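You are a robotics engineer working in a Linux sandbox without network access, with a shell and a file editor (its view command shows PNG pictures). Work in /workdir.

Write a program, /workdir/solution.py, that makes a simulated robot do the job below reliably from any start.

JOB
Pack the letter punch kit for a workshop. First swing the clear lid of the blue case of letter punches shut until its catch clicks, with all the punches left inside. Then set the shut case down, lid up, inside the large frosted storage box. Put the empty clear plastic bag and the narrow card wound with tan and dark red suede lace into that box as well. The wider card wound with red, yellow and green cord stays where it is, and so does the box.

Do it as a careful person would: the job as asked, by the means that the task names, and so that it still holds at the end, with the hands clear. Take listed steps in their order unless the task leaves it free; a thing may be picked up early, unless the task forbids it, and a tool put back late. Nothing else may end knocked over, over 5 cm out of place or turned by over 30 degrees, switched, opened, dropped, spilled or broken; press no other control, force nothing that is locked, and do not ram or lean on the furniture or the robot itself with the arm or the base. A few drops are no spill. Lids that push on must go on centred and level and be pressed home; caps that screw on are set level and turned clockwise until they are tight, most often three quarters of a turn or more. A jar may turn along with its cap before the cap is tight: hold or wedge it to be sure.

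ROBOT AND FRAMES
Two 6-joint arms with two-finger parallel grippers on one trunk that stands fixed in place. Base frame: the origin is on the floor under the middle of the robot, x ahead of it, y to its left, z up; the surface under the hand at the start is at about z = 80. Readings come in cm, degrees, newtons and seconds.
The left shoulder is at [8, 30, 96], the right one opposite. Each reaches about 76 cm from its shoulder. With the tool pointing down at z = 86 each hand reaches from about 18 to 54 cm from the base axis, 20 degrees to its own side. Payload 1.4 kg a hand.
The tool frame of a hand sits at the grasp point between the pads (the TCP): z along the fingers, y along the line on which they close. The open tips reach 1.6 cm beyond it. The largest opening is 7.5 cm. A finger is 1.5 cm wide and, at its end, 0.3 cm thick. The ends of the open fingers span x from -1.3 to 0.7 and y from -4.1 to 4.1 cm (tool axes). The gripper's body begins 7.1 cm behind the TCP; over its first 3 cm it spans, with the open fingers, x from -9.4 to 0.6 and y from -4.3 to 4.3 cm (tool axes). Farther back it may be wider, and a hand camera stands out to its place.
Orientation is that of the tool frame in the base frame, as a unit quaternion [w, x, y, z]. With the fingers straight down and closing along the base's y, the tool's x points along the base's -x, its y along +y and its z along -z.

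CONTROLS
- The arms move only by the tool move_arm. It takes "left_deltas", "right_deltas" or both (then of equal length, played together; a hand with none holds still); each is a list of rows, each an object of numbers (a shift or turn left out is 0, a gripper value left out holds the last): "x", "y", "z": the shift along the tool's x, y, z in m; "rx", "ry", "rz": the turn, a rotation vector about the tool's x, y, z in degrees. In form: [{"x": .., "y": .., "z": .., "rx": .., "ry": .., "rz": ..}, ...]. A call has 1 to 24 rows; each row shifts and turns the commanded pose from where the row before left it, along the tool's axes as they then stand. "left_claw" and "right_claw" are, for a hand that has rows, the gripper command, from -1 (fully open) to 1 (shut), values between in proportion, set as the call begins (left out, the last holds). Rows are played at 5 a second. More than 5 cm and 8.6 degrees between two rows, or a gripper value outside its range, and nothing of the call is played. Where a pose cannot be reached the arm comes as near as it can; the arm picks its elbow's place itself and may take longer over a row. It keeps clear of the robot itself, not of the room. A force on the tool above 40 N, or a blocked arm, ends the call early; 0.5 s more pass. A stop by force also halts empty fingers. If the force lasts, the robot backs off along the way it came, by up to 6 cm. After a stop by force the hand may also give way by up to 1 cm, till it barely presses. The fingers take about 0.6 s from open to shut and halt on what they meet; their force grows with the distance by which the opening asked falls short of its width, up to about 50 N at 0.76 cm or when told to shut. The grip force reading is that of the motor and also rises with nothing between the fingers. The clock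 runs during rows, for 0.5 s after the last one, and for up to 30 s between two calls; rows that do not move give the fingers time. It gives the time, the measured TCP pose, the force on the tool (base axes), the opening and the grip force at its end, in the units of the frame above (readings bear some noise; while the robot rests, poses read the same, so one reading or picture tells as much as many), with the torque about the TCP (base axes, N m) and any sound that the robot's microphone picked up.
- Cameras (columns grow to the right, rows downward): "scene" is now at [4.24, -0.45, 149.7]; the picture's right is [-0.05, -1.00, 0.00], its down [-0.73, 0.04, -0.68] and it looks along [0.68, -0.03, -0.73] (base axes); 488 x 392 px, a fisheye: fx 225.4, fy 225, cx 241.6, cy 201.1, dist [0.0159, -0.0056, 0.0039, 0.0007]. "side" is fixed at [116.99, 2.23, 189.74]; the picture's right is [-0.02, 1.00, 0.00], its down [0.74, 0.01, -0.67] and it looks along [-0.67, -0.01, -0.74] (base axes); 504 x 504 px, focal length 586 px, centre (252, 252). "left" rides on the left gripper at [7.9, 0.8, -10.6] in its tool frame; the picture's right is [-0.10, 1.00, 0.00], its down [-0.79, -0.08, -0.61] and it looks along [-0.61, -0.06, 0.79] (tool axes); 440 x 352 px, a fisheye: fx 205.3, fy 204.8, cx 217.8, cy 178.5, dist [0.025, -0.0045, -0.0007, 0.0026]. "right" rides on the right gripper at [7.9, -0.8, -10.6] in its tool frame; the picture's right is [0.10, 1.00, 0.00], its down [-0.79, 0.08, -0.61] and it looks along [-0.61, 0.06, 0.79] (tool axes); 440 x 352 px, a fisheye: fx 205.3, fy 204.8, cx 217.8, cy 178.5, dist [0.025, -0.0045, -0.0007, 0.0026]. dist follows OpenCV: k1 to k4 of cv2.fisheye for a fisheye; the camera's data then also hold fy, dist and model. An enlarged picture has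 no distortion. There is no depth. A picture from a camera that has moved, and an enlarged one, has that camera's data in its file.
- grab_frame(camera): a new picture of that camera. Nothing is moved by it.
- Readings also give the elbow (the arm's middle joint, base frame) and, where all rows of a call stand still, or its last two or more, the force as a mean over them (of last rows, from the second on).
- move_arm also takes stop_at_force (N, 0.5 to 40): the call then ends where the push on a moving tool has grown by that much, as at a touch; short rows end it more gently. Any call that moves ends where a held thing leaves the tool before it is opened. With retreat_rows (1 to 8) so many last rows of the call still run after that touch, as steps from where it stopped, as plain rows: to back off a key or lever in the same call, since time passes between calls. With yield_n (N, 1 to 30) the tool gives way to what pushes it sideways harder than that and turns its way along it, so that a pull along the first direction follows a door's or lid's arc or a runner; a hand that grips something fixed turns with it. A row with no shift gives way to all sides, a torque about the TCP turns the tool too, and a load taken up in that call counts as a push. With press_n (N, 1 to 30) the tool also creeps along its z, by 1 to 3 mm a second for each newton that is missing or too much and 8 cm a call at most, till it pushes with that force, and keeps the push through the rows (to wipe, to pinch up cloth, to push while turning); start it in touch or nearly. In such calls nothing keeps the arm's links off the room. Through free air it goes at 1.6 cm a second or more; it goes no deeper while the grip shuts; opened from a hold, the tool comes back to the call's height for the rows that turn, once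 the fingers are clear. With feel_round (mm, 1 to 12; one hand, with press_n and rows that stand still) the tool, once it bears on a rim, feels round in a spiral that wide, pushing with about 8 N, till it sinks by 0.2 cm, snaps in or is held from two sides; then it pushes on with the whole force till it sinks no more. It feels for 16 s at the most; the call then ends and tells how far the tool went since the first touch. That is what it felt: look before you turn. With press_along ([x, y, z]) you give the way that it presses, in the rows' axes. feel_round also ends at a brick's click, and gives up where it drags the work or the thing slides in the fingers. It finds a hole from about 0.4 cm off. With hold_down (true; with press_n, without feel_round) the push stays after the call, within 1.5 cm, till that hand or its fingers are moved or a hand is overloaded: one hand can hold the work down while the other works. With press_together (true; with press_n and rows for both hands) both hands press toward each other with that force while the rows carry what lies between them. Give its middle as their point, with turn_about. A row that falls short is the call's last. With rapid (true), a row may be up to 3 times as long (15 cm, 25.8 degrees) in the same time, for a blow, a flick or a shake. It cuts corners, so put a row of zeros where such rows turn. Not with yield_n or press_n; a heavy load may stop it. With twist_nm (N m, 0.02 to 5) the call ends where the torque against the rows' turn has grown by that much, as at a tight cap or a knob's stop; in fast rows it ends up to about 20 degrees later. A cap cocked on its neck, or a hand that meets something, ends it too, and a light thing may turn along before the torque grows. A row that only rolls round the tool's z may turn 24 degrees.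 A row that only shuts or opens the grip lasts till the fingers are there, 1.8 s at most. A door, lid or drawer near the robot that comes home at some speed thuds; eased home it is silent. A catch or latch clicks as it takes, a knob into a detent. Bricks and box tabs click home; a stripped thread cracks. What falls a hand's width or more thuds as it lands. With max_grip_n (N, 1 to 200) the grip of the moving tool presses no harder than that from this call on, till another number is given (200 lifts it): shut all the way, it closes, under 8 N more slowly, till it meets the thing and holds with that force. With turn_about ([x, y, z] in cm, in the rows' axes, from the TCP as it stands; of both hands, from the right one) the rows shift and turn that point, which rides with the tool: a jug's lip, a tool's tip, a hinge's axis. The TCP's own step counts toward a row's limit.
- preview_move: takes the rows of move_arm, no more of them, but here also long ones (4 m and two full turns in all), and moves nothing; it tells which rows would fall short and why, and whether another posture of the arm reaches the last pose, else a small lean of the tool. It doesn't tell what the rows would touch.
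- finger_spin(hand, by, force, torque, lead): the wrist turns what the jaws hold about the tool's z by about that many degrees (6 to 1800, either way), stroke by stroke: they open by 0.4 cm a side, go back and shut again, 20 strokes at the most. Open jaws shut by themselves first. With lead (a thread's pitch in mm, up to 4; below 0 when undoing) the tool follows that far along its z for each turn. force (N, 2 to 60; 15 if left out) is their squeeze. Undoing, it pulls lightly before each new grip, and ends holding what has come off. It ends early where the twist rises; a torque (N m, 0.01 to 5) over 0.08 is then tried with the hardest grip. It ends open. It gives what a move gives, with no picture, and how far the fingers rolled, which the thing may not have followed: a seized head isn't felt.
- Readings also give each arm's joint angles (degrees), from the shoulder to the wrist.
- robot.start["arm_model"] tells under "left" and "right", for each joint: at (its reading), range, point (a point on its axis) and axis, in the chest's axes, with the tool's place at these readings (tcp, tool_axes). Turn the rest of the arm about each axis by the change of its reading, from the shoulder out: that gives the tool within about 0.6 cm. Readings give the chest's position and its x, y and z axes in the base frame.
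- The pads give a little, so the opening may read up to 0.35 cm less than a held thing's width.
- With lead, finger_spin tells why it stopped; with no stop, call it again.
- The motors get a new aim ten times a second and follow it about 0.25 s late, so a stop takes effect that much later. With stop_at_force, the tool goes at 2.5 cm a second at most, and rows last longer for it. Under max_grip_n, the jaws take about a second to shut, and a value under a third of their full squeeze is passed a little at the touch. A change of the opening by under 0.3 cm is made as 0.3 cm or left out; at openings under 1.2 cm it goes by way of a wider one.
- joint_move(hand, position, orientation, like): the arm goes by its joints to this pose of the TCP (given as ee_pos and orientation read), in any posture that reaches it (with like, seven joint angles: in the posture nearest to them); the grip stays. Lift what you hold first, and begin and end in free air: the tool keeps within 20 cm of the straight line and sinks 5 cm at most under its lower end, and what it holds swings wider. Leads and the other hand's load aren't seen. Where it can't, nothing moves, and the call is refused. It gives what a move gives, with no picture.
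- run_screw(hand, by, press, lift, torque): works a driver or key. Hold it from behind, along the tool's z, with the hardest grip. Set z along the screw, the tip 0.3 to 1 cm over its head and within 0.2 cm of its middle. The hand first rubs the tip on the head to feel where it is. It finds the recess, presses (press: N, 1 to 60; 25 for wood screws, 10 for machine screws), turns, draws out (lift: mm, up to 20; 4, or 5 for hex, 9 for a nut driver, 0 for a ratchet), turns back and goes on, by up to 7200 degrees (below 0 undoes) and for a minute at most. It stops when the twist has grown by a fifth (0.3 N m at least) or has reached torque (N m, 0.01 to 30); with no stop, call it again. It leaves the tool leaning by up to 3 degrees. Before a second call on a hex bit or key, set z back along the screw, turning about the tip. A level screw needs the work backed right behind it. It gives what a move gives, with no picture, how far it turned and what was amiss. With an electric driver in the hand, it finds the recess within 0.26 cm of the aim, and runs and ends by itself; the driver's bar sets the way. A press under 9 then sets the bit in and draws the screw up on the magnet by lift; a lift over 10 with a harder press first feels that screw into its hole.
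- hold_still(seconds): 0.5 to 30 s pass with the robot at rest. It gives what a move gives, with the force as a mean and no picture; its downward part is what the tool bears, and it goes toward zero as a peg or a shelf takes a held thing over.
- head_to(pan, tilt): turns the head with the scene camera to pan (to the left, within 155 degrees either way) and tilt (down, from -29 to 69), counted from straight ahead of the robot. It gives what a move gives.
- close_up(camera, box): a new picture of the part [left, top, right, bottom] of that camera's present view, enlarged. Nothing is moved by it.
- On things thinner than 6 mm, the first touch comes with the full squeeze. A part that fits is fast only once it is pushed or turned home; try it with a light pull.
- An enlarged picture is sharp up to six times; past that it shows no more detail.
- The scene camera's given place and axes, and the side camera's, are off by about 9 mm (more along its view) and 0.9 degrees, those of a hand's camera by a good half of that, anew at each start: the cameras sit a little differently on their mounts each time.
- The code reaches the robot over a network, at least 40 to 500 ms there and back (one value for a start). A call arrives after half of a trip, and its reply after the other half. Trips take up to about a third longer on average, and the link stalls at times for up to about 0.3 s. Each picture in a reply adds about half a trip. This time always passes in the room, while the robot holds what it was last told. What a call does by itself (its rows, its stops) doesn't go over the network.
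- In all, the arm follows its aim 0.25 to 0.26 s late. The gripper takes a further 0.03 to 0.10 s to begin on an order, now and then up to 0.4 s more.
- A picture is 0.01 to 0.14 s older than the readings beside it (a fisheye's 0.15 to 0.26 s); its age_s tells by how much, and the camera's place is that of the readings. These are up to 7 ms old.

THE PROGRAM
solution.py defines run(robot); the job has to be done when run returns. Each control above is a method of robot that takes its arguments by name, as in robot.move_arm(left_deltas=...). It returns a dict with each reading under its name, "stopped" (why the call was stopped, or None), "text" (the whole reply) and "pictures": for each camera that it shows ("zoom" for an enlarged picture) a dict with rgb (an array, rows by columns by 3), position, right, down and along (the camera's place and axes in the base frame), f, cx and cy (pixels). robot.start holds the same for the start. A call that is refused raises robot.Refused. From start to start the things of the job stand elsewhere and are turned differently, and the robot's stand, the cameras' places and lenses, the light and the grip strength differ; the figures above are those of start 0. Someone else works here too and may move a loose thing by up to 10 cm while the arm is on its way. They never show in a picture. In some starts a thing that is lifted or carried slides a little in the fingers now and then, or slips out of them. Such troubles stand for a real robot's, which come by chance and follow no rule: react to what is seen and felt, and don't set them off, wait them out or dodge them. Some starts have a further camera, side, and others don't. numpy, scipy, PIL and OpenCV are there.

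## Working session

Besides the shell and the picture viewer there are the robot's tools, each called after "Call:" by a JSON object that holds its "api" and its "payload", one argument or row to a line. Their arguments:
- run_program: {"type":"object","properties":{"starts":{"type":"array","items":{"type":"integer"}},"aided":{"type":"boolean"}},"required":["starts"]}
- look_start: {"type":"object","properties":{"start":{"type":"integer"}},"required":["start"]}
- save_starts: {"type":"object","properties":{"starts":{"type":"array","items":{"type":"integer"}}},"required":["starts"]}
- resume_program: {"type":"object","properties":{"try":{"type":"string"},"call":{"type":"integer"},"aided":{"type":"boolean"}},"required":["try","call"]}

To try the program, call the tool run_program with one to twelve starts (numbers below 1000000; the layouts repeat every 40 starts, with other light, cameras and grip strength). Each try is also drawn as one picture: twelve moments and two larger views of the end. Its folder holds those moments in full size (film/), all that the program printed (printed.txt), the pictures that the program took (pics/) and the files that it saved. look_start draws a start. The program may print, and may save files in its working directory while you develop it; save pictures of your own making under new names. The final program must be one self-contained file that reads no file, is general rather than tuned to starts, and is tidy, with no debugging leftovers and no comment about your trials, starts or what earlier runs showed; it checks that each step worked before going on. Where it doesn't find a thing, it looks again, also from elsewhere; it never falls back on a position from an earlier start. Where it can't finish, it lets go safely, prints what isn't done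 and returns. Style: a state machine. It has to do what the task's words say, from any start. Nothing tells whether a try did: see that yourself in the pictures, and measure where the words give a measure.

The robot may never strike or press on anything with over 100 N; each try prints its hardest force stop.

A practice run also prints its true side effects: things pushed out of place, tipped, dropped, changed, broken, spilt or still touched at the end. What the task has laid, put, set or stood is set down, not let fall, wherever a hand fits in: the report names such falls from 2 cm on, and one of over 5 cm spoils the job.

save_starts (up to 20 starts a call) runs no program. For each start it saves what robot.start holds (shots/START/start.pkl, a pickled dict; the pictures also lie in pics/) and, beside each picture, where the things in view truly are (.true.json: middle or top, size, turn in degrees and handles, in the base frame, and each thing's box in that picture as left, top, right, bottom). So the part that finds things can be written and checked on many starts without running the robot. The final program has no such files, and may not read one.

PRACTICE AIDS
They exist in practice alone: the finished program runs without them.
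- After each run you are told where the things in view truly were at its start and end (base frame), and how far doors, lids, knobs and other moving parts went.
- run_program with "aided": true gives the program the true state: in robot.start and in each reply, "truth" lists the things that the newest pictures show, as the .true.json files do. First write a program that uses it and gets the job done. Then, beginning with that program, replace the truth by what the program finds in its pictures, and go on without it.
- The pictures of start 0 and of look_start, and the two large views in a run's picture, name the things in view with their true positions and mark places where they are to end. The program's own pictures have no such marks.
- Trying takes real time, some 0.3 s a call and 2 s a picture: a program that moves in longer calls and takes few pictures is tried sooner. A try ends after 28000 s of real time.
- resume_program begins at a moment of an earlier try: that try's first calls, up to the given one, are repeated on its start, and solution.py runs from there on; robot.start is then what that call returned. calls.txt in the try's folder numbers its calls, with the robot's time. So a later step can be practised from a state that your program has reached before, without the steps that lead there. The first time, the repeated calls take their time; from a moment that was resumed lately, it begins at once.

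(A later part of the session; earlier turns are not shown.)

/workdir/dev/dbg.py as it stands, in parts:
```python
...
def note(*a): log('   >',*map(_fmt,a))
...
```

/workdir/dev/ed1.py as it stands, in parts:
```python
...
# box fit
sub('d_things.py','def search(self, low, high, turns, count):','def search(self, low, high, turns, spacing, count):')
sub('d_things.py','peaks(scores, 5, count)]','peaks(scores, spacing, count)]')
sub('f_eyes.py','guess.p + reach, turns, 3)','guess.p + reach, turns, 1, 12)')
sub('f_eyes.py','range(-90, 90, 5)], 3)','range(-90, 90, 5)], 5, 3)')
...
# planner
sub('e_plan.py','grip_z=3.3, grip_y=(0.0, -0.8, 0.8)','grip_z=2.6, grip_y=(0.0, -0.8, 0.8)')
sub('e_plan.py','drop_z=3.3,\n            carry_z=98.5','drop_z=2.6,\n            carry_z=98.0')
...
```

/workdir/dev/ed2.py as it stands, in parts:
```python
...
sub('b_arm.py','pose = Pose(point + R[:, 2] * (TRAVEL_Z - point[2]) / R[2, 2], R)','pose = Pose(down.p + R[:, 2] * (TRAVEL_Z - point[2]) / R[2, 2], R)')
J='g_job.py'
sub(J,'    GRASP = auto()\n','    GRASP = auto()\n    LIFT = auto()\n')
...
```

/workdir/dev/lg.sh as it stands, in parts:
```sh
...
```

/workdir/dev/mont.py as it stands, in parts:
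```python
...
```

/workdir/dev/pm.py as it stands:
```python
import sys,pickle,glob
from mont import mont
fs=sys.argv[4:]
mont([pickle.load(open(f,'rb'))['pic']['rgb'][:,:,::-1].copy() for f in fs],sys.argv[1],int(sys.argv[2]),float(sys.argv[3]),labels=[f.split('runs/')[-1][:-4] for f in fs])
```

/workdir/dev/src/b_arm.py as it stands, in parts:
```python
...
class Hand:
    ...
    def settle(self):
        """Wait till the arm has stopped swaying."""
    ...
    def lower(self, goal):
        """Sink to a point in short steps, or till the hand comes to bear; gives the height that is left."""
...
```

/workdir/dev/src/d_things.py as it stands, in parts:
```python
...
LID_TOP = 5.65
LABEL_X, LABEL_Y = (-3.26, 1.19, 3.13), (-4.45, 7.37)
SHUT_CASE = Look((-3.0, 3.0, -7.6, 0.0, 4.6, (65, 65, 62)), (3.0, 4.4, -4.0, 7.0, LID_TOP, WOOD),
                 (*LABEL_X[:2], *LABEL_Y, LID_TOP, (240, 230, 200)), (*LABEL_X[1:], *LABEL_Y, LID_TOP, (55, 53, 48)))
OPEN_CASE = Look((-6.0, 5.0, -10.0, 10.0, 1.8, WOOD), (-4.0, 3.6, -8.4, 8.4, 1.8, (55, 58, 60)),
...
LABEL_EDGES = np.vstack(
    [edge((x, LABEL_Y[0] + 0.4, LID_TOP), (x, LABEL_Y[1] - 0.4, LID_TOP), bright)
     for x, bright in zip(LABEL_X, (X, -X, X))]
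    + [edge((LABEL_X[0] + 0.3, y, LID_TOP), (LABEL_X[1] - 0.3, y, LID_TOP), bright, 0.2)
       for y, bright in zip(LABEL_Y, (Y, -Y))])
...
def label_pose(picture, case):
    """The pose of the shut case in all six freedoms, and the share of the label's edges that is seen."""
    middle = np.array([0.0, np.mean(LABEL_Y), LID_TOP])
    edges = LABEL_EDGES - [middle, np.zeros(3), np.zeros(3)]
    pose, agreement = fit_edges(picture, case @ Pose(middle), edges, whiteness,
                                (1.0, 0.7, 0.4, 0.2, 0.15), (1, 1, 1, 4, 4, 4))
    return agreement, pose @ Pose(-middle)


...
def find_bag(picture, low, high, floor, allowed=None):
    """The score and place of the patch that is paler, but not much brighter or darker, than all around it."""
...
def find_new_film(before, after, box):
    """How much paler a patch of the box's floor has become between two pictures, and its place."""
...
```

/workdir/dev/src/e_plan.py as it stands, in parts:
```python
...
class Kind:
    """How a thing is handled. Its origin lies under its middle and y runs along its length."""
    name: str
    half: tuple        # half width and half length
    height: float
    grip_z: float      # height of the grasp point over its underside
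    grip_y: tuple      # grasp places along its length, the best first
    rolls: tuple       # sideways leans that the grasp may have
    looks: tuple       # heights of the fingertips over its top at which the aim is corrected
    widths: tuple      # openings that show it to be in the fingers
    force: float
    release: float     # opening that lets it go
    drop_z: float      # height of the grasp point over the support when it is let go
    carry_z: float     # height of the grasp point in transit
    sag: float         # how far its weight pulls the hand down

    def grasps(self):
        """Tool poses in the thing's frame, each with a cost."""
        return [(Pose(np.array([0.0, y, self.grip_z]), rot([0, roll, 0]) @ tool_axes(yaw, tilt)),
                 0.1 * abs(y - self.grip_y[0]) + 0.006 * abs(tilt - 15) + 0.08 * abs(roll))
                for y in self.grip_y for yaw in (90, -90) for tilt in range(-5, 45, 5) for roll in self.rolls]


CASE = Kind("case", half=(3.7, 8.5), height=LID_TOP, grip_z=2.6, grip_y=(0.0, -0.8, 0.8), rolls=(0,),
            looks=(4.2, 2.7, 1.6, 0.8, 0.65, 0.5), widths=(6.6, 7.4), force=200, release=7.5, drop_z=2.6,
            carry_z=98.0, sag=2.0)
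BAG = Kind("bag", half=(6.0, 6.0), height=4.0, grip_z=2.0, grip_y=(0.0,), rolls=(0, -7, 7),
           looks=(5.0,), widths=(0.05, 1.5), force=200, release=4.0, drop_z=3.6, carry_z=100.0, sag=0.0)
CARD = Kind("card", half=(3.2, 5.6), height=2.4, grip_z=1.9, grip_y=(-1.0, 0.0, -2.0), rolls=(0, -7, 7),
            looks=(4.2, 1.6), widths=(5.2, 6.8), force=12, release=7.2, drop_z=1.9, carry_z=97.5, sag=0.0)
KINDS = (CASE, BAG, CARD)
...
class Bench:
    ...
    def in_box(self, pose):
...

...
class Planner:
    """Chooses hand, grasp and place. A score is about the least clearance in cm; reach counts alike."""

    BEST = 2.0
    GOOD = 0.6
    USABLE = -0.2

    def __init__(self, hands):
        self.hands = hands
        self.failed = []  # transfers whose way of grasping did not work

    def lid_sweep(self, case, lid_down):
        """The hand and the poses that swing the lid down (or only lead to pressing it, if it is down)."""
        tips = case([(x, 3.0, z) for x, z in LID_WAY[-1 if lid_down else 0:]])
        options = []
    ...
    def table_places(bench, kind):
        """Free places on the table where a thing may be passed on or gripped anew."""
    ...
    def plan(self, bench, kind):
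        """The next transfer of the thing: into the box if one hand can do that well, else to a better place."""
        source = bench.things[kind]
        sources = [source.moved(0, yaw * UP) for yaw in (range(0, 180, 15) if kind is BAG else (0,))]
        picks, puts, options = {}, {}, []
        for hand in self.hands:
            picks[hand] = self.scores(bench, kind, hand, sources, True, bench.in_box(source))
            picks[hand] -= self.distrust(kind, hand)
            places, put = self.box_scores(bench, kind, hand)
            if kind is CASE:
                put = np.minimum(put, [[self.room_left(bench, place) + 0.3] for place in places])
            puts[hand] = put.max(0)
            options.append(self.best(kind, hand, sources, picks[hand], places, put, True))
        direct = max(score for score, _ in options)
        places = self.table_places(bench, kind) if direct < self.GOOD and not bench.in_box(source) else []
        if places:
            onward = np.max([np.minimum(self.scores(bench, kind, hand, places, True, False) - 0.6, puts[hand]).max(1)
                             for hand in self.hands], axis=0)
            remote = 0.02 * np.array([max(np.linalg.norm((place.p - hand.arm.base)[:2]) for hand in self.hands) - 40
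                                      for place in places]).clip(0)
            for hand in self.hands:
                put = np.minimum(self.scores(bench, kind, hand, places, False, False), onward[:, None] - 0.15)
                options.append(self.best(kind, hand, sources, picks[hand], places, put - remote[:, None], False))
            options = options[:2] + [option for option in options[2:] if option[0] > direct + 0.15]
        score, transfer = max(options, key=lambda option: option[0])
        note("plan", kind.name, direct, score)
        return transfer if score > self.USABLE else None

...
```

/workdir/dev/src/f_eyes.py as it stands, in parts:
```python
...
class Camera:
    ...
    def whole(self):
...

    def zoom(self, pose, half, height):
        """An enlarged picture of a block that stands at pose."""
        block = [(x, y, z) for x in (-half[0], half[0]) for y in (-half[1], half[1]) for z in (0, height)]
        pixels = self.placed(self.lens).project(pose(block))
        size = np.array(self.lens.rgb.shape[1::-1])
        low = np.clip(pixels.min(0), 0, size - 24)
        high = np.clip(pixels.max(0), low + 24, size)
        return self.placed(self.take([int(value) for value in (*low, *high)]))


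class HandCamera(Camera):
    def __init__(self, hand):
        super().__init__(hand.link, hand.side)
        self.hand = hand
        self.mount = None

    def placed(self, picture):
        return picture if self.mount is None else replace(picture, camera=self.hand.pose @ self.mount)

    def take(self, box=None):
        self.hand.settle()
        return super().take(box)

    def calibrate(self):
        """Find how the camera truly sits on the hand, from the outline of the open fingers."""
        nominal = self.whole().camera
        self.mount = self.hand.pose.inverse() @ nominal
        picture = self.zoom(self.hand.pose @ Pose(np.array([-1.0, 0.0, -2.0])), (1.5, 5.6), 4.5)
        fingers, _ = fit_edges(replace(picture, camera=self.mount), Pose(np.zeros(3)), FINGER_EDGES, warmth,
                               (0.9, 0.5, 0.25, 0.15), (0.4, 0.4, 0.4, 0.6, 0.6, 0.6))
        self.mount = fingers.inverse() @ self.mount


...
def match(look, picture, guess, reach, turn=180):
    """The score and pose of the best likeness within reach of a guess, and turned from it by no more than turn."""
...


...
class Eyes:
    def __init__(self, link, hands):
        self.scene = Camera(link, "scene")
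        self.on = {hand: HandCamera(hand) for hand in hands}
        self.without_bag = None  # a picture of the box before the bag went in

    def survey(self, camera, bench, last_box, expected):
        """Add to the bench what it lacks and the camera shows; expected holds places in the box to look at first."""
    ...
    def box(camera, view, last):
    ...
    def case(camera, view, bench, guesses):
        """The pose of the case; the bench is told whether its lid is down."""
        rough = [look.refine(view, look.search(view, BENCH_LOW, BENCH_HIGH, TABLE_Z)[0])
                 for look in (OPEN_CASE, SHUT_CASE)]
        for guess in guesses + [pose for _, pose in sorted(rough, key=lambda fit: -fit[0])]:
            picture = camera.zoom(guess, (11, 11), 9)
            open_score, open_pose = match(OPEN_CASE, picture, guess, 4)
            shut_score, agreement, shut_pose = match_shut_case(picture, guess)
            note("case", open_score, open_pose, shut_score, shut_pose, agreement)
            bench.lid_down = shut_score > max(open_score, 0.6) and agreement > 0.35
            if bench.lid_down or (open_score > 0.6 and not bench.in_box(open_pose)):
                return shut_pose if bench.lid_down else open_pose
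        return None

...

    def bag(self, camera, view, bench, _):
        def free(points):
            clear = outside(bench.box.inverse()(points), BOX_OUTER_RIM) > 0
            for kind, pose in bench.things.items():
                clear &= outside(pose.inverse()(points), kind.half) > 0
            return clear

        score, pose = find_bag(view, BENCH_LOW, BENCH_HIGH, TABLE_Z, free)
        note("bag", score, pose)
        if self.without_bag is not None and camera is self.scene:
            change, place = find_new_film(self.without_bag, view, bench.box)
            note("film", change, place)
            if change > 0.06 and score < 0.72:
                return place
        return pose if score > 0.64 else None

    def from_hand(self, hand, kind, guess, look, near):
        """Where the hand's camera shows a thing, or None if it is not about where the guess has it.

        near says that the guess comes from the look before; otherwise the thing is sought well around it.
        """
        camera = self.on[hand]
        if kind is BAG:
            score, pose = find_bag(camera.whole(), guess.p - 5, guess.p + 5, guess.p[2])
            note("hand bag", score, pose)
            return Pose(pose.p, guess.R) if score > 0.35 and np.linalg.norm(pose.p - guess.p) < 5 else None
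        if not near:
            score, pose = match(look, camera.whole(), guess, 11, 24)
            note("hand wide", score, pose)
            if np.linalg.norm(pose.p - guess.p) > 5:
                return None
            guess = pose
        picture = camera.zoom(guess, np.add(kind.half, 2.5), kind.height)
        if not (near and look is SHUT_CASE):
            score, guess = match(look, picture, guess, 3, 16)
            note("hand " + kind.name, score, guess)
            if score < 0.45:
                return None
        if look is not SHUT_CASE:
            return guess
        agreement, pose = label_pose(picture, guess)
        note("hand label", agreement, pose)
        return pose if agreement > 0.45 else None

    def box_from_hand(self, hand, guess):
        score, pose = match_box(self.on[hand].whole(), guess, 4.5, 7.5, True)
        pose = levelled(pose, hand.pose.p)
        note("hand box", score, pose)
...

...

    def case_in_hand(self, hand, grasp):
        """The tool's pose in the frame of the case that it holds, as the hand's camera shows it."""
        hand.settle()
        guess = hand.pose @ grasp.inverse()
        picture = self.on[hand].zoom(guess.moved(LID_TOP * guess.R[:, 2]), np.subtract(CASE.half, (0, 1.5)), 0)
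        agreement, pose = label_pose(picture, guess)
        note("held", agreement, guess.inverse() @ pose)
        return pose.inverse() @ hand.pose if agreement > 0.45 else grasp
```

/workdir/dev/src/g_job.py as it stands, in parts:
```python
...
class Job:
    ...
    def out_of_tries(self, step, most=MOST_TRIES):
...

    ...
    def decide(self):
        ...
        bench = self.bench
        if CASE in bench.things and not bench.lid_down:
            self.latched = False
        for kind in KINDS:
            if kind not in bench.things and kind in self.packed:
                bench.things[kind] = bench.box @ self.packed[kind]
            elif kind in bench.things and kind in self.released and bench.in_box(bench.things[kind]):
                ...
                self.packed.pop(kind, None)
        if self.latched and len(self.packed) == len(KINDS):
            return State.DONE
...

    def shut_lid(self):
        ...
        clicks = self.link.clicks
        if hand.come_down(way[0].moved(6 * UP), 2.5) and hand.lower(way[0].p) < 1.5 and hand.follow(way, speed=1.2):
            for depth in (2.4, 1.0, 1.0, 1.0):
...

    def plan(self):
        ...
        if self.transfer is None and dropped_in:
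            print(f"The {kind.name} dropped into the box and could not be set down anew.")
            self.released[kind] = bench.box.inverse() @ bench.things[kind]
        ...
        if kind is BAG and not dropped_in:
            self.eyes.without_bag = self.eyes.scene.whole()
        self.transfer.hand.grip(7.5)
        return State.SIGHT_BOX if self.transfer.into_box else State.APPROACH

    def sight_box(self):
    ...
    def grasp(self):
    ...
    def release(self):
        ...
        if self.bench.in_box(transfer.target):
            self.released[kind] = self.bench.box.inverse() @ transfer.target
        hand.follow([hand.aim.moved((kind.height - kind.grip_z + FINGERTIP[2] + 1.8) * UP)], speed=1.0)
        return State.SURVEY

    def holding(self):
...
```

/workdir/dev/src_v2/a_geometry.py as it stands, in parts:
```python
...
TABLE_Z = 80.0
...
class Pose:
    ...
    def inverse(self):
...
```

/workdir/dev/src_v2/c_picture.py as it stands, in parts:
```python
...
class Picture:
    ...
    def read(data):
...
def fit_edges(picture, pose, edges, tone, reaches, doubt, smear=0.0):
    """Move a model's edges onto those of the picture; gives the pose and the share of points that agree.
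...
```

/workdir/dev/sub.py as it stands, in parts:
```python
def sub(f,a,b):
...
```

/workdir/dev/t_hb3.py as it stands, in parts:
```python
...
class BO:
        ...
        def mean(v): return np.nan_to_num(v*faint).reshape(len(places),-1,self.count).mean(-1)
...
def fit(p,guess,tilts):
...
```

```bash
cd /workdir; W=150 dev/lg.sh runs/016_start19 40 85 | grep -vE "^ > (box|bag|card|film) [0-9]" | head -70; echo ...; W=150 dev/lg.sh runs/016_start19 165 212 | grep -vE "^ > (box|bag|card|film) [0-9]" | head -70
```

```text
 > case 0.35 <42.32 4.49 80.00 y24.8> 0.88 <44.79 6.14 80.00 y-1.5> 0.97
== DECIDE
== PLAN
 > plan case 1.43 1.43
[43] right p=[3.92, -54.05, 98.95] lag=[0.01 0.11 0.] [0. 0. 0.] w=7.5 
== SIGHT_BOX
[44] right p=[29.09, -37.24, 98.97] lag=[-0.19 0.15 0.11] [-0.2 -0. -0.9] w=7.5 
[45] right p=[38.23, -40.04, 97.32] lag=[-0.18 -0.02 0.32] [-0.5 -0.1 -0.7] w=7.5 
 > hand box 0.81 <39.64 -33.25 80.11 y-14.4>
== APPROACH case right src [44.8 6.1 80.] -1 tgt [42.8 -26.3 80.3] -18 box tilt 35
[48] right p=[42.26, 1.89, 96.35] lag=[0.04 -0.03 0.35] [0.1 -0. 0.3] w=7.5 
 > hand wide 0.90 <42.92 6.34 80.00 y0.9>
 > hand case 0.89 <42.86 6.41 80.00 y1.1>
 > hand label 0.96 <42.82 6.06 80.85 y1.4 t[0.9 -1.8]>
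[52] right p=[42.79, 6.15, 92.16] lag=[0.18 0.21 0.16] [-0.6 -0.1 -0.6] w=7.5 
== ALIGN
 > hand label 0.71 <42.84 6.16 80.60 y1.2 t[2. -0.3]>
 > align 4.20 0.03 [-0.02 -0.19 -1.87] [1.56 1.57 0.34]
[55] right p=[42.86, 5.9, 90.56] lag=[0.23 0.18 0.45] [-0.3 -0.5 -0.4] w=7.5 
 > hand label 0.72 <42.79 6.13 80.46 y1.3 t[1.7 -0.3]>
 > align 2.70 0.12 [-0.11 0.03 -1.54] [-0.54 0.38 -0.01]
[58] right p=[42.8, 5.95, 89.36] lag=[0.28 0.2 0.79] [-0.1 -0.7 -0.3] w=7.5 
 > hand label 0.74 <42.64 6.17 80.42 y1.5 t[1.6 -0.3]>
 > align 1.60 0.20 [-0.19 0.01 -1.19] [-0.85 0.66 0.07]
[61] right p=[42.66, 5.94, 88.28] lag=[0.34 0.18 0.89] [0. -0.8 -0.3] w=7.5 
 > hand label 0.61 <42.83 6.69 79.97 y1.4 t[0.7 -2.4]>
 > align 0.80 0.09 [-0.07 0.61 -0.72] [-1.79 -1.35 -0.07]
== GRASP
[64] right p=[42.68, 6.15, 87.63] lag=[0.39 0.08 1.34] [0.3 -1.1 -0.3] w=7.5 
[65] right p=[42.69, 6.16, 87.51] lag=[0.45 -0.11 2.32] [0.8 -0.6 -0.7] w=7.5 
[66] right p=[42.17, 6.3, 90.78] lag=[-0.07 0.03 -0.84] [-0.3 0.8 -0.] w=7.5 
== ALIGN
[68] pic right [78, 0, 375, 163] TRUTH LID [[42.5, 5.1, 84.7], -0.0]
 > hand label 0.74 <42.63 6.32 80.57 y1.5 t[1.9 -0.5]>
 > align 4.20 -0.30 [0.31 -0.21 -0.57] [-0.3 -0.86 -0.19]
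[69] right p=[42.41, 6.17, 90.76] lag=[-0.12 0.11 -0.29] [-0.3 1. -0.1] w=7.5 
 > hand label 0.69 <42.73 6.31 80.53 y1.4 t[2. -0.4]>
 > align 2.70 -0.15 [0.16 -0.1 -1.68] [0.07 -0.31 0.]
[72] right p=[42.63, 6.17, 89.77] lag=[-0.06 0.21 0.4] [0.1 0.4 0.] w=7.5 
 > hand label 0.71 <42.76 6.15 80.47 y1.2 t[1.6 -0.4]>
 > align 1.60 0.05 [-0.03 -0.23 -1.55] [-0.71 0.31 -0.23]
[75] right p=[42.66, 6.0, 88.49] lag=[-0. 0.27 0.67] [0.3 0.1 0.1] w=7.5 
 > hand label 0.61 <43.06 6.40 79.92 y0.7 t[-0.7 -3.3]>
 > align 0.80 0.09 [-0.04 0.43 -1.02] [-3.14 -2.3 -0.92]
== GRASP
[78] right p=[42.77, 6.24, 87.8] lag=[0.13 0.3 1.08] [0.7 -0.4 0.1] w=7.5 
[79] right p=[42.73, 6.32, 87.57] lag=[0.17 0.29 1.95] [1. -0.2 0.1] w=7.5 
[80] right p=[42.72, 6.32, 87.43] lag=[0.22 0.24 2.91] [2.3 0.2 -0.2] w=7.5 
[81] right p=[42.46, 6.07, 90.8] lag=[-0.04 -0.01 -0.78] [-0.2 1.1 -0.2] w=7.5 
== ALIGN
[83] pic right [82, 0, 379, 161] TRUTH CASE [[42.3, 5.1, 81.4], -90.0, 0]
 > hand label 0.60 <42.68 6.28 80.52 y1.2 t[1.3 -0.3]>
 > align 4.20 -0.31 [0.31 0.03 -0.65] [-0.81 -0.36 -0.23]
[84] right p=[42.77, 6.09, 90.95] lag=[-0.03 -0.03 0.01] [0.2 0.6 -0.3] w=7.5 
...
 > hand label 0.58 <42.75 6.66 79.98 y1.0 t[-0.5 -2.2]>
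 > align 0.80 0.34 [-0.33 0.28 -0.26] [-3.25 -1.65 -0.4]
[167] right p=[42.84, 6.45, 87.78] lag=[0.62 -0.47 1.01] [0.1 -0.5 -0.5] w=7.5 
 > hand label 0.59 <42.75 6.66 79.96 y0.9 t[-0.9 -2.5]>
 > align 0.65 0.36 [-0.34 0.21 -0.43] [-3.8 -2.01 -0.32]
[170] right p=[42.8, 6.51, 87.76] lag=[0.93 -0.62 1.41] [0.5 -0.5 -0.9] w=7.5 
[172] pic right [44, 0, 426, 183] TRUTH LID [[42.5, 5.3, 84.7], -0.0] CASE [[42.3, 5.3, 81.4], -90.0, 0]
 > hand label 0.55 <42.73 6.66 79.97 y0.6 t[-1.1 -2.6]>
 > align 0.50 0.35 [-0.34 0.17 -0.4] [-4.36 -2.04 -0.14]
== GRASP
[173] right p=[42.78, 6.83, 87.69] lag=[1.08 -0.39 2.44] [1.5 -0.5 -1.2] w=7.5 
[174] right p=[42.82, 7.46, 87.67] lag=[1.28 0.31 3.52] [3.8 -1.1 -0.8] w=7.5 
[175] right p=[41.54, 6.89, 90.63] lag=[-0. -0.26 -0.99] [-0.5 0.8 -0.5] w=7.5 
== ALIGN
[177] pic right [58, 0, 377, 160] TRUTH LID [[42.4, 6.3, 84.7], -0.0] CASE [[42.2, 6.3, 81.4], -92.0, 0]
 > hand label 0.53 <42.48 7.44 80.51 y-0.5 t[0.6 0.5]>
 > align 4.20 -0.92 [0.92 0.43 -0.51] [-1.79 -0.2 -1.54]
[178] right p=[42.64, 7.43, 91.51] lag=[0.21 -0.2 0.36] [0.5 -0.5 0.2] w=7.5 
 > hand label 0.73 <42.61 7.62 80.52 y-0.5 t[2.1 -0.7]>
 > align 2.70 0.26 [-0.23 -0.05 -2.43] [0.32 -0.03 -0.59]
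[181] right p=[42.5, 7.49, 89.44] lag=[0.3 -0.08 0.72] [0.4 -0.6 -0.2] w=7.5 
 > hand label 0.61 <42.51 7.62 80.43 y-0.0 t[1.8 -0.4]>
 > align 1.60 0.17 [-0.16 -0.08 -1.23] [0.3 0.4 -0.02]
[184] right p=[42.39, 7.49, 88.3] lag=[0.35 -0. 0.81] [0.4 -0.5 -0.] w=7.5 
 > hand label 0.59 <42.70 7.84 80.02 y-0.5 t[-0.1 -2.1]>
 > align 0.80 0.05 [-0.02 0.34 -0.7] [-1.57 -1.32 -0.4]
== GRASP
[187] right p=[42.41, 7.62, 87.64] lag=[0.38 -0.04 1.25] [0.5 -0.7 -0.2] w=7.5 
[188] right p=[42.14, 7.65, 85.98] lag=[0.14 -0.11 0.69] [0.3 -0.2 -0.2] w=7.5 
[189] right p=[42.35, 7.82, 85.12] lag=[0.24 -0.03 0.93] [0.5 -0.5 -0.3] w=7.5 
[190] right p=[42.33, 7.89, 84.13] lag=[0.21 0.04 1.04] [0.6 -0.3 -0.1] w=7.5 
[191] right p=[42.34, 7.91, 82.86] lag=[0.21 0.09 0.87] [0.6 -0.3 -0.2] w=7.5 
[192] right p=[42.38, 7.91, 82.63] lag=[0.24 0.13 0.92] [0.5 -0.2 -0.2] w=7.5 
[193] right p=[42.34, 7.93, 82.62] lag=[0.2 0.15 0.91] [0.8 -0.1 -0.1] w=7.06 
 > grasped [-0.26 0.08 2.62]
== LIFT
[194] right p=[41.9, 6.77, 95.91] lag=[-0.24 -1.01 -4.09] [-5.5 3.8 -0.7] w=7.06 
[195] right p=[41.89, 6.75, 97.91] lag=[-0.25 -1.03 -4.18] [-5.7 3.9 -0.9] w=7.06 
[197] pic right [110, 195, 338, 230] TRUTH LID [[42.0, 5.4, 99.8], 0.1] CASE [[41.8, 5.2, 96.5], -93.0, 2]
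 > held 0.43 <-0.07 1.59 -0.25 y-2.1 t[0. 3.8]>
== CARRY
[198] right p=[41.22, -27.39, 100.33] lag=[0.03 -0.55 -1.76] [-2.5 2.8 -0.5] w=7.06 
[199] pic scene [246, 130, 408, 267] TRUTH LID [[41.1, -27.9, 102.9], 0.1] CASE [[40.7, -28.0, 99.6], -107.0, 4]
 > box moved 0.84 0.84 <39.60 -31.41 82.05 y-17.5>
 > held 0.44 <-0.19 1.29 -0.31 y-2.3 t[-0.9 5.]>
== SET_DOWN
[202] right p=[39.82, -29.32, 87.58] lag=[-0.76 -0.58 -1.] [-2.3 1.8 -0.2] w=7.06 
[203] right p=[40.61, -28.86, 85.52] lag=[-0.73 -0.69 -1.07] [-2.7 2.1 -0.5] w=7.06 
[205] pic right [110, 195, 338, 230] TRUTH LID [[40.4, -29.4, 88.1], 0.1] CASE [[40.2, -29.4, 84.8], -107.0, 1]
 > held 0.53 <-0.14 1.56 -0.33 y-2.2 t[-0.8 4.6]>
[206] right p=[40.33, -28.5, 84.18] lag=[-1.17 -0.77 -1.87] [-2.5 3.7 -1.4] w=7.06 
[207] right p=[40.41, -28.36, 84.28] lag=[-1.35 -0.71 -1.86] [-2.2 4.1 -1.2] w=7.06 
[208] right p=[40.53, -28.38, 84.03] lag=[-1.23 -0.73 -1.41] [-2.3 3.4 -1.1] w=7.06 
[209] right p=[40.66, -28.44, 83.65] lag=[-1.1 -0.79 -1.09] [-2.4 2.9 -1.1] w=7.06 
[210] right p=[40.61, -28.39, 82.97] lag=[-1.15 -0.74 -1.07] [-2.4 2.9 -1.1] w=7.06 
[211] right p=[40.63, -28.4, 82.92] lag=[-1.13 -0.75 -0.42] [-2.4 2.9 -1.1] w=7.06 
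[212] right p=[40.73, -28.42, 82.64] lag=[-1.03 -0.77 0.] [-2.3 2.8 -1.6] w=7.06 
```

```bash
cd /workdir/dev; R=../runs/016_start19; python3 pm.py view/a.png 3 1 $R/p057_*.pkl $R/p063_*.pkl $R/p186_*.pkl $R/p197_*.pkl $R/p205_*.pkl $R/p050_*.pkl; python3 -c "
from PIL import Image; print(Image.open('view/a.png').size)"
```

```text
(1320, 880)
```

View /workdir/dev/view/a.png

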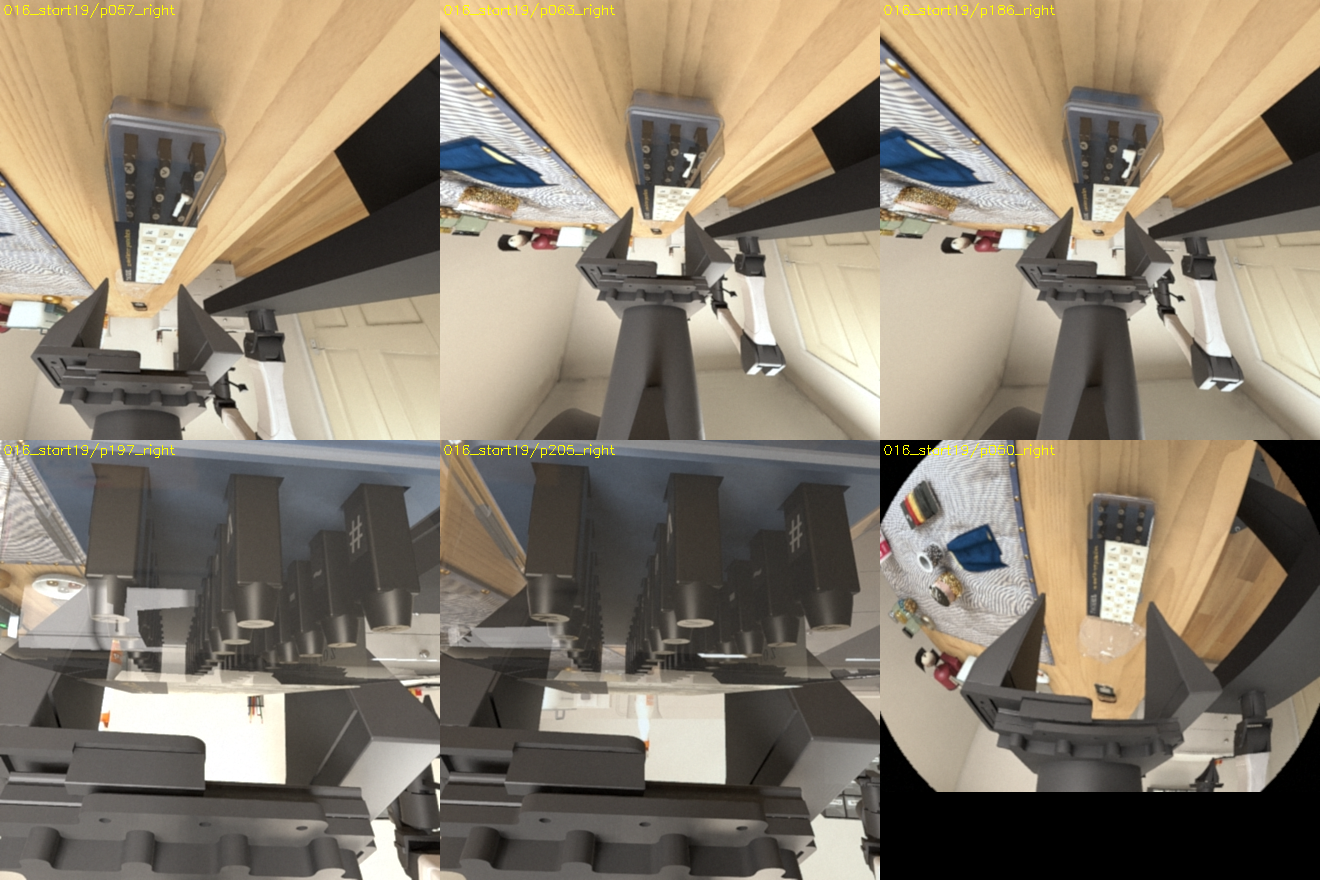

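```bash
cd /workdir; W=170 dev/lg.sh runs/016_start19 330 440 n | grep -vE "^ > (box|bag|film|align) [0-9]" | grep -vE "^== (ALIGN|GRASP|CARRY|RELEASE)" | head -50; echo =======7; W=150 dev/lg.sh runs/016_start7 30 400 n | grep -vE "^ > (box|case|bag|card|film|align|hand label|box moved|hand box) " | grep -vE "^== (ALIGN|CARRY|RELEASE|LIFT|SET_DOWN|SIGHT_BOX|SURVEY)" | grep -v "TRUTH LID" | head -70
```

```text
[331] TRUTH CARD [[34.8, -3.8, 81.2], 0.0, 0]
 > case 0.37 <37.81 -22.98 80.30 y-17.5> 0.79 <42.19 -29.02 80.30 y-16.9> 0.91
 > card 0.75 <35.92 -2.69 80.00 y0.0>
 > plan card 0.21 0.21
== SIGHT_BOX
 > hand box 0.77 <39.64 -33.25 80.18 y-14.6>
== APPROACH card right src [35.9 -2.7 80.] 0 tgt [42.2 -29. 86.] -17 box tilt 0
 > hand wide 0.71 <35.19 -2.97 80.00 y4.3>
 > hand card 0.71 <35.11 -2.86 80.00 y4.6>
 > hand card 0.71 <34.85 -2.91 80.00 y4.7>
 > hand card 0.69 <34.72 -2.93 80.00 y4.9>
 > grasped [0.09 -0.98 1.89]
== LIFT
[358] TRUTH CARD [[41.1, -29.9, 97.4], -19.0, 2]
 > box moved 0.59 0.59 <39.68 -31.41 81.96 y-17.4>
== SET_DOWN
 > set down [0.07 0.01 -0.25]
== SURVEY
[372] TRUTH CARD [[40.8, -29.8, 87.2], -19.0, 0]
 > case 0.35 <40.72 -28.53 80.30 y-106.2> 0.39 <42.76 -27.65 80.30 y-119.5> 0.36
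 > case 0.43 <24.19 -42.55 80.00 y-0.3> 0.65 <28.10 -51.01 80.00 y-176.5> 0.53
 > card 0.65 <41.75 -29.32 85.95 y-16.4>
 > plan case 1.53 1.53
== SIGHT_BOX
 > hand box 0.76 <39.70 -33.18 80.22 y-14.7>
== APPROACH case right src [28.1 -51. 80.] -176 tgt [38.9 -38.7 80.3] -18 box tilt 0
 > hand wide 0.63 <29.69 -54.71 80.00 y-178.1>
 > hand case 0.62 <29.79 -54.89 80.00 y-178.2>
 > hand label 0.43 <30.22 -53.86 80.63 y-178.5 t[-3.4 4.7]>
== RECOVER
== SURVEY
 > case 0.42 <24.21 -42.50 80.00 y-0.2> 0.65 <28.09 -50.99 80.00 y-176.5> 0.49
 > card 0.65 <41.75 -29.32 85.95 y-16.5>
 > plan case 1.53 1.53
== SIGHT_BOX
 > hand box 0.73 <39.84 -32.50 79.95 y-14.7>
== APPROACH case right src [28.1 -51. 80.] -177 tgt [42.8 -26.3 80.3] 162 box tilt 0
 > hand wide 0.63 <29.80 -54.84 80.00 y-178.0>
 > hand case 0.62 <29.89 -54.84 80.00 y-178.0>
 > hand label 0.45 <31.40 -53.78 80.83 y179.8 t[-3. 16.4]>
== RECOVER
== SURVEY
 > case 0.42 <24.20 -42.50 80.00 y-0.2> 0.65 <28.10 -51.01 80.00 y-176.5> 0.51
 > card 0.65 <41.75 -29.32 85.95 y-16.5>
 > plan case 1.51 1.51
== SIGHT_BOX
 > hand box 0.76 <39.82 -32.48 79.95 y-14.7>
== APPROACH case right src [28.1 -51. 80.] -176 tgt [42.8 -26.3 80.3] 162 box tilt 0
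 > hand wide 0.63 <29.73 -54.88 80.00 y-178.0>
 > hand case 0.63 <29.83 -54.88 80.00 y-178.0>
=======7
[37] left p=[41.21, 10.17, 86.58] lag=[0.44 0.15 1.23] [-0.6 -0.6 -0.] F=[-0.3, 0.0, 5.9] w=0.0 ['heard: click']
 > plan case 0.15 1.00
== APPROACH case left src [43.2 4.7 80.] 0 tgt [43. 3. 80.] 105 table tilt 15
 > hand wide 0.76 <42.38 6.48 80.00 y-5.5>
 > hand case 0.77 <42.41 6.43 80.00 y-5.4>
== GRASP
 > grasped [0.32 -0.21 2.59]
 > held 0.57 <-0.00 -0.27 -0.11 y0.0 t[-1.7 0.1]>
 > held 0.65 <-0.05 0.01 -0.02 y-0.1 t[0. 0.5]>
 > held 0.71 <0.01 -0.00 -0.01 y0.1 t[-0.1 -0.]>
 > set down [0.07 -0.09 -0.34]
 > plan case 1.52 1.52
== APPROACH case right src [43.7 2.6 80.] 109 tgt [37.7 -17. 80.3] -176 box tilt 25
 > hand wide 0.81 <43.84 4.81 80.00 y111.6>
 > hand case 0.80 <43.80 4.86 80.00 y111.8>
== GRASP
 > grasped [-0.06 0.13 2.52]
 > held 0.48 <-0.11 -0.17 0.16 y-0.8 t[-1.1 0.8]>
 > held 0.60 <0.12 0.29 -0.11 y1.0 t[1.5 -0.6]>
 > held 0.69 <-0.04 -0.01 -0.02 y-0.1 t[0. 0.4]>
 > set down [0.54 0.49 0.7]
 > plan bag 0.45 1.04
== APPROACH bag left src [43.2 23.3 80.] 0 tgt [40. 3. 80.] 90 table tilt 15
 > hand bag 0.73 <41.53 24.43 80.00 y0.0>
== GRASP
 > grasped [-0.05 -0.06 1.94]
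 > set down [-0.03 0.03 -0.15]
[189] TRUTH BAG [[38.9, 4.9, 81.1], 84.4]
 > plan bag 1.91 1.91
== APPROACH bag right src [40. 5.1 80.] 75 tgt [38.7 -32.1 80.3] 4 box tilt 30
 > hand bag 0.77 <39.43 7.23 80.00 y0.0>
== GRASP
 > grasped [0.34 -0.44 2.33]
[218] TRUTH BAG [[38.9, -30.2, 99.7], 102.8]
 > set down [0.07 0.11 0.01]
[230] TRUTH BAG [[39.5, -30.6, 82.0], 84.9]
 > plan card 0.08 1.04
== APPROACH card left src [48.3 49.4 80.] -173 tgt [40. 3. 80.] -105 table tilt 0
 > hand wide 0.72 <46.87 48.75 80.00 y-178.7>
 > hand card 0.73 <46.91 48.72 80.00 y-178.6>
 > hand card 0.70 <47.58 48.85 80.00 y-179.0>
 > hand card 0.68 <47.96 48.95 80.00 y-179.9>
== GRASP
 > grasped [-0. -0.92 1.69]
 > set down [-0.06 -0.14 0.47]
[267] TRUTH CARD [[38.6, 1.1, 81.2], -103.0, 0]
 > plan card 0.47 1.04
== APPROACH card left src [38.8 0.7 80.] -100 tgt [40. 3. 80.] -105 table tilt 35
 > hand wide 0.62 <37.90 3.09 80.00 y-104.7>
 > hand card 0.64 <37.97 3.13 80.00 y-103.7>
 > hand card 0.42 <36.92 3.74 80.00 y-106.7>
== RECOVER
 > plan card 0.47 1.04
== APPROACH card left src [38.8 0.7 80.] -100 tgt [40. 3. 80.] -105 table tilt 35
 > hand wide 0.63 <37.86 3.09 80.00 y-104.9>
 > hand card 0.64 <37.92 3.14 80.00 y-103.6>
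 > hand card 0.42 <37.46 3.49 80.00 y-108.1>
== RECOVER
 > plan card 0.47 1.04
== APPROACH card right src [38.8 0.7 80.] -100 tgt [40. 3. 80.] -105 table tilt 35
 > hand wide 0.73 <38.57 2.76 80.00 y-98.4>
 > hand card 0.73 <38.64 2.80 80.00 y-98.0>
 > hand card 0.60 <37.85 2.58 80.00 y-98.2>
 > hand card 0.50 <37.70 2.62 80.00 y-98.2>
== GRASP
 > grasped [-0.4 -0.72 2.52]
 > set down [0.08 0.03 0.06]
[338] TRUTH CARD [[40.5, 3.4, 81.2], -109.0, 0]
 > plan card 1.52 1.52
== APPROACH card right src [40.6 3.1 80.] -106 tgt [38.7 -32.1 80.3] -176 box tilt 20
```

```bash
cd /workdir/dev; cat > ed3.py <<'EOF'
from sub import sub
J='g_job.py';E='f_eyes.py';PL='e_plan.py'
sub(J,'hand.lower(way[0].p) < 1.5','hand.lower(way[0].p) < 3.0')
# label
sub('d_things.py','LABEL_X, LABEL_Y = (-3.26, 1.19, 3.13), (-4.45, 7.37)\n','LABEL_X, LABEL_Y = (-3.26, 1.19, 3.13), (-4.45, 7.37)\nLABEL_MIDDLE = np.array([0.0, np.mean(LABEL_Y), LID_TOP])\n')
sub('d_things.py','''    middle = np.array([0.0, np.mean(LABEL_Y), LID_TOP])
    edges = LABEL_EDGES - [middle, np.zeros(3), np.zeros(3)]
    pose, agreement = fit_edges(picture, case @ Pose(middle), edges, whiteness,
                                (1.0, 0.7, 0.4, 0.2, 0.15), (1, 1, 1, 4, 4, 4))
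    return agreement, pose @ Pose(-middle)''','''    edges = LABEL_EDGES - [LABEL_MIDDLE, np.zeros(3), np.zeros(3)]
    pose, agreement = fit_edges(picture, case @ Pose(LABEL_MIDDLE), edges, whiteness,
                                (1.0, 0.7, 0.4, 0.2, 0.15), (1, 1, 1, 4, 4, 4))
    return agreement, pose @ Pose(-LABEL_MIDDLE)''')
sub(E,'''class HandCamera(Camera):''','''    def label(self, case):
        """The share of the label's edges that a close look shows, and the pose of the case by them."""
        return label_pose(self.zoom(case @ Pose(LABEL_MIDDLE), (4.4, 7.2), 0), case)


class HandCamera(Camera):''')
sub(E,'''for value in (*low, *high)]))


    def label''','''for value in (*low, *high)]))

    def label''')
s=open('src/f_eyes.py').read()
a=s.index('        if not near:\n');b=s.index('    def box_from_hand')
s=s[:a]+'''        if not near:
            score, pose = match(look, camera.whole(), guess, 11, 24)
            note("hand wide", score, pose)
            if np.linalg.norm(pose.p - guess.p) > 5:
                return None
            guess = pose
        if not (near and look is SHUT_CASE):
            score, guess = match(look, camera.zoom(guess, np.add(kind.half, 2.5), kind.height), guess, 3, 16)
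            note("hand " + kind.name, score, guess)
            if score < (0.35 if near else 0.5):
                return None
        if look is not SHUT_CASE:
            return guess
        agreement, pose = camera.label(guess)
        note("hand label", agreement, pose)
        return pose if agreement > (0.45 if near else 0.6) else None

'''+s[b:]
a=s.index('    def case_in_hand')
s=s[:a]+'''    def case_in_hand(self, hand, grasp):
        """The tool's pose in the frame of the case that it holds, unless the camera sees the label edge on."""
        hand.settle()
        if grasp(self.on[hand].mount.p)[2] < LID_TOP + 3.0:
            return grasp
        guess = hand.pose @ grasp.inverse()
        agreement, pose = self.on[hand].label(guess)
        note("held", agreement, guess.inverse() @ pose)
        return pose.inverse() @ hand.pose if agreement > 0.58 else grasp
'''
open('src/f_eyes.py','w').write(s)
# case in the scene
sub(E,'''            bench.lid_down = shut_score > max(open_score, 0.6) and agreement > 0.35
''','''            sure = shut_score + 0.5 * agreement > (0.8 if bench.in_box(shut_pose) else 1.02)
            bench.lid_down = sure and shut_score > open_score
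''')
# bag
sub(E,'''    def bag(self, camera, view, bench, _):''','''    def bag(self, camera, view, bench, guesses):
        """On the table the bag is a pale patch. In the box it only shows as a change between two pictures."""''')
sub(E,'''        if self.without_bag is not None and camera is self.scene:
            change, place = find_new_film(self.without_bag, view, bench.box)
            note("film", change, place)
            if change > 0.06 and score < 0.72:
                return place
        return pose if score > 0.64 else None
''','''        if self.without_bag is not None and np.allclose(view.camera.R, self.without_bag.camera.R, atol=0.02):
            change, place = find_new_film(self.without_bag, view, bench.box)
            note("film", change, place)
            if change > (0.03 if guesses else 0.06) and score < 0.72:
                return place
        if score > 0.68:
            return pose
        score, pose = max((find_bag(view, point - 8, point + 8, TABLE_Z, free) for point in self.bag_was_near),
                          key=lambda fit: fit[0], default=(0.0, None))
        note("bag near", score, pose)
        return pose if score > 0.45 else None
''')
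sub(E,'''        self.without_bag = None  # a picture of the box before the bag went in
''','''        self.without_bag = None  # a picture of the box before the bag went in
        self.bag_was_near = []   # places on the table where the bag has been handled
''')
sub(J,'''            self.eyes.without_bag = self.eyes.scene.whole()
''','''            self.eyes.without_bag = self.eyes.scene.whole()
            self.eyes.bag_was_near += [place.p for place in (self.transfer.source, self.transfer.target)
                                       if not bench.in_box(place)]
''')
sub(J,'''            if kind not in bench.things and kind in self.packed:
''','''            hidden = kind not in bench.things or (kind is CASE and not bench.in_box(bench.things[kind]))
            if hidden and kind in self.packed:
''')
sub(J,'''        if CASE in bench.things and not bench.lid_down:
            self.latched = False
''','''        if CASE in bench.things and CASE not in self.packed and not bench.lid_down:
            self.latched = False
''')
sub(J,'''        if self.latched and len(self.packed) == len(KINDS):''','''        if set(self.packed) == {CASE} and abs(self.packed[CASE].p[1]) < 4.6 and not self.out_of_tries("room", 2):
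            del self.packed[CASE]  # it leaves too little room beside it
        if self.latched and len(self.packed) == len(KINDS):''')
sub(J,'''f"The {kind.name} dropped into the box and could not be set down anew."''','''f"The {kind.name} seems to lie in the box, but could not be set down anew."''')
# planner
sub(PL,'''                 0.1 * abs(y - self.grip_y[0]) + 0.006 * abs(tilt - 15) + 0.08 * abs(roll))''',
'''                 0.1 * abs(y - self.grip_y[0]) + 0.006 * abs(tilt - 15) + 0.03 * max(tilt - self.most_tilt, 0)
                 + 0.08 * abs(roll))''')
sub(PL,'''    looks: tuple ''','''    most_tilt: float   # forward lean beyond which the hand's camera sees it badly
    looks: tuple ''')
sub(PL,'''rolls=(0,),
''','''rolls=(0,), most_tilt=25,
''')
sub(PL,'''grip_y=(0.0,), rolls=(0, -7, 7),
''','''grip_y=(0.0,), rolls=(0, -7, 7), most_tilt=40,
''')
sub(PL,'''grip_y=(-1.0, 0.0, -2.0), rolls=(0, -7, 7),
''','''grip_y=(-1.0, 0.0, -2.0), rolls=(0, -7, 7), most_tilt=25,
''')
sub(PL,'''    GOOD = 0.6
''','''    GOOD = 0.6
    FAIR = 0.2
''')
sub(PL,'''        self.failed = []  # transfers whose way of grasping did not work
''','''        self.failed = []      # transfers whose way of grasping did not work
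        self.relayed = set()  # things that have been moved to a better place on the table
''')
sub(PL,'''        places = self.table_places(bench, kind) if direct < self.GOOD and not bench.in_box(source) else []
''','''        enough = self.FAIR if kind in self.relayed else self.GOOD
        places = self.table_places(bench, kind) if direct < enough and not bench.in_box(source) else []
''')
sub(J,'''            self.released[kind] = self.bench.box.inverse() @ transfer.target
''','''            self.released[kind] = self.bench.box.inverse() @ transfer.target
        elif not transfer.putting_back:
            self.planner.relayed.add(kind)
''')
EOF
python3 ed3.py && ./build.sh dbg.py; cd /workdir; for d in runs/016_*; do echo -n "$(basename $d): "; grep -E "^   > (hand wide|hand case|hand card)" $d/log.txt | awk '{printf "%s%s ", substr($3,1,4)=="wide"?"W":substr($3,3,1), substr($4,2)}' | cut -c1-200; echo; done; grep -h "^   > case" runs/016_start{45,57,7,8,9,15,16,18,20,24}/log.txt | awk '{s=$8+0.5*$NF; if ($3>$8) o=o" "$3; else if ($11>80.1) b=b" "s; else t=t" "s} END {print "open",o; print "table",t; print "box",b}' | cut -c1-700
```

```text
016_start15: W.75 s.71 W.90 s.90 W.66 r.67 r.56 r.52 W.73 r.73 r.66 r.62 

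016_start16: W.78 s.75 W.82 s.81 W.79 s.79 W.66 r.67 r.65 r.61 W.75 r.75 r.74 r.71 

016_start17: W.74 s.70 W.74 s.70 W.74 s.70 W.74 s.70 W.74 s.71 W.74 s.70 W.74 s.70 W.74 s.70 W.74 s.70 W.73 s.70 W.74 s.70 W.74 s.71 

016_start18: W.74 s.72 W.91 s.90 W.68 r.68 r.67 r.66 W.60 r.62 r.59 r.54 

016_start19: W.80 s.78 W.90 s.89 W.90 s.89 W.77 r.76 r.75 r.73 W.71 r.71 r.71 r.69 W.63 s.62 W.63 s.62 W.63 s.63 W.63 s.62 W.63 s.63 W.63 s.62 W.63 s.63 W.64 s.63 W.63 s.62 W.63 s.62 

016_start20: W.72 s.70 W.90 s.89 W.77 r.77 r.74 r.73 W.77 r.77 r.74 r.73 W.70 r.70 r.70 r.68 

016_start24: W.71 s.68 W.92 s.90 W.72 r.72 r.65 r.62 W.74 r.73 r.65 r.60 

016_start45: W.65 s.62 W.67 s.66 W.75 s.75 W.64 r.63 r.60 r.57 W.68 r.67 r.60 r.54 

016_start57: W.77 s.74 W.61 s.59 W.79 s.78 W.72 r.71 r.68 r.67 W.69 r.69 r.66 r.63 W.70 r.71 r.68 r.65 

016_start7: W.78 s.75 W.76 s.77 W.81 s.80 W.72 r.73 r.70 r.68 W.62 r.64 r.42 W.63 r.64 r.42 W.73 r.73 r.60 r.50 W.74 r.73 r.68 r.63 

016_start8: W.73 s.71 W.92 s.91 W.72 r.72 r.63 r.60 W.73 r.71 r.61 r.57 

016_start9: W.73 s.70 W.92 s.92 W.74 r.73 r.70 r.68 W.77 r.76 r.73 r.70 

open  0.77 0.79 0.80 0.78 0.78 0.79 0.80 0.79 0.78 0.78
table  1.28 1.13 1.285 1.16 1.4 1.17 1.35 1.285 1.29 1.32 1.225 1.315 1.32 1.38
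box  1.21 1.205 1.2 1.205 1.195 1.06 1.07 1.06 1.055 1.06 1.06 1.15 1.15 1.15 1.15 1.15 1.15 1.15 1.15 1.155 1.15 1.15 1.16 1.12 1.11 1.11 1.075 1.05 1.07 1.035 1.015 1.02 1.105 1.015 1.015 1.015 1.015 1.01 1.1 1.125 1.04 1.1 1.03 1.03 1.03 1.035 1.03 1.19 1.185 1.17 1.175 1.18
```

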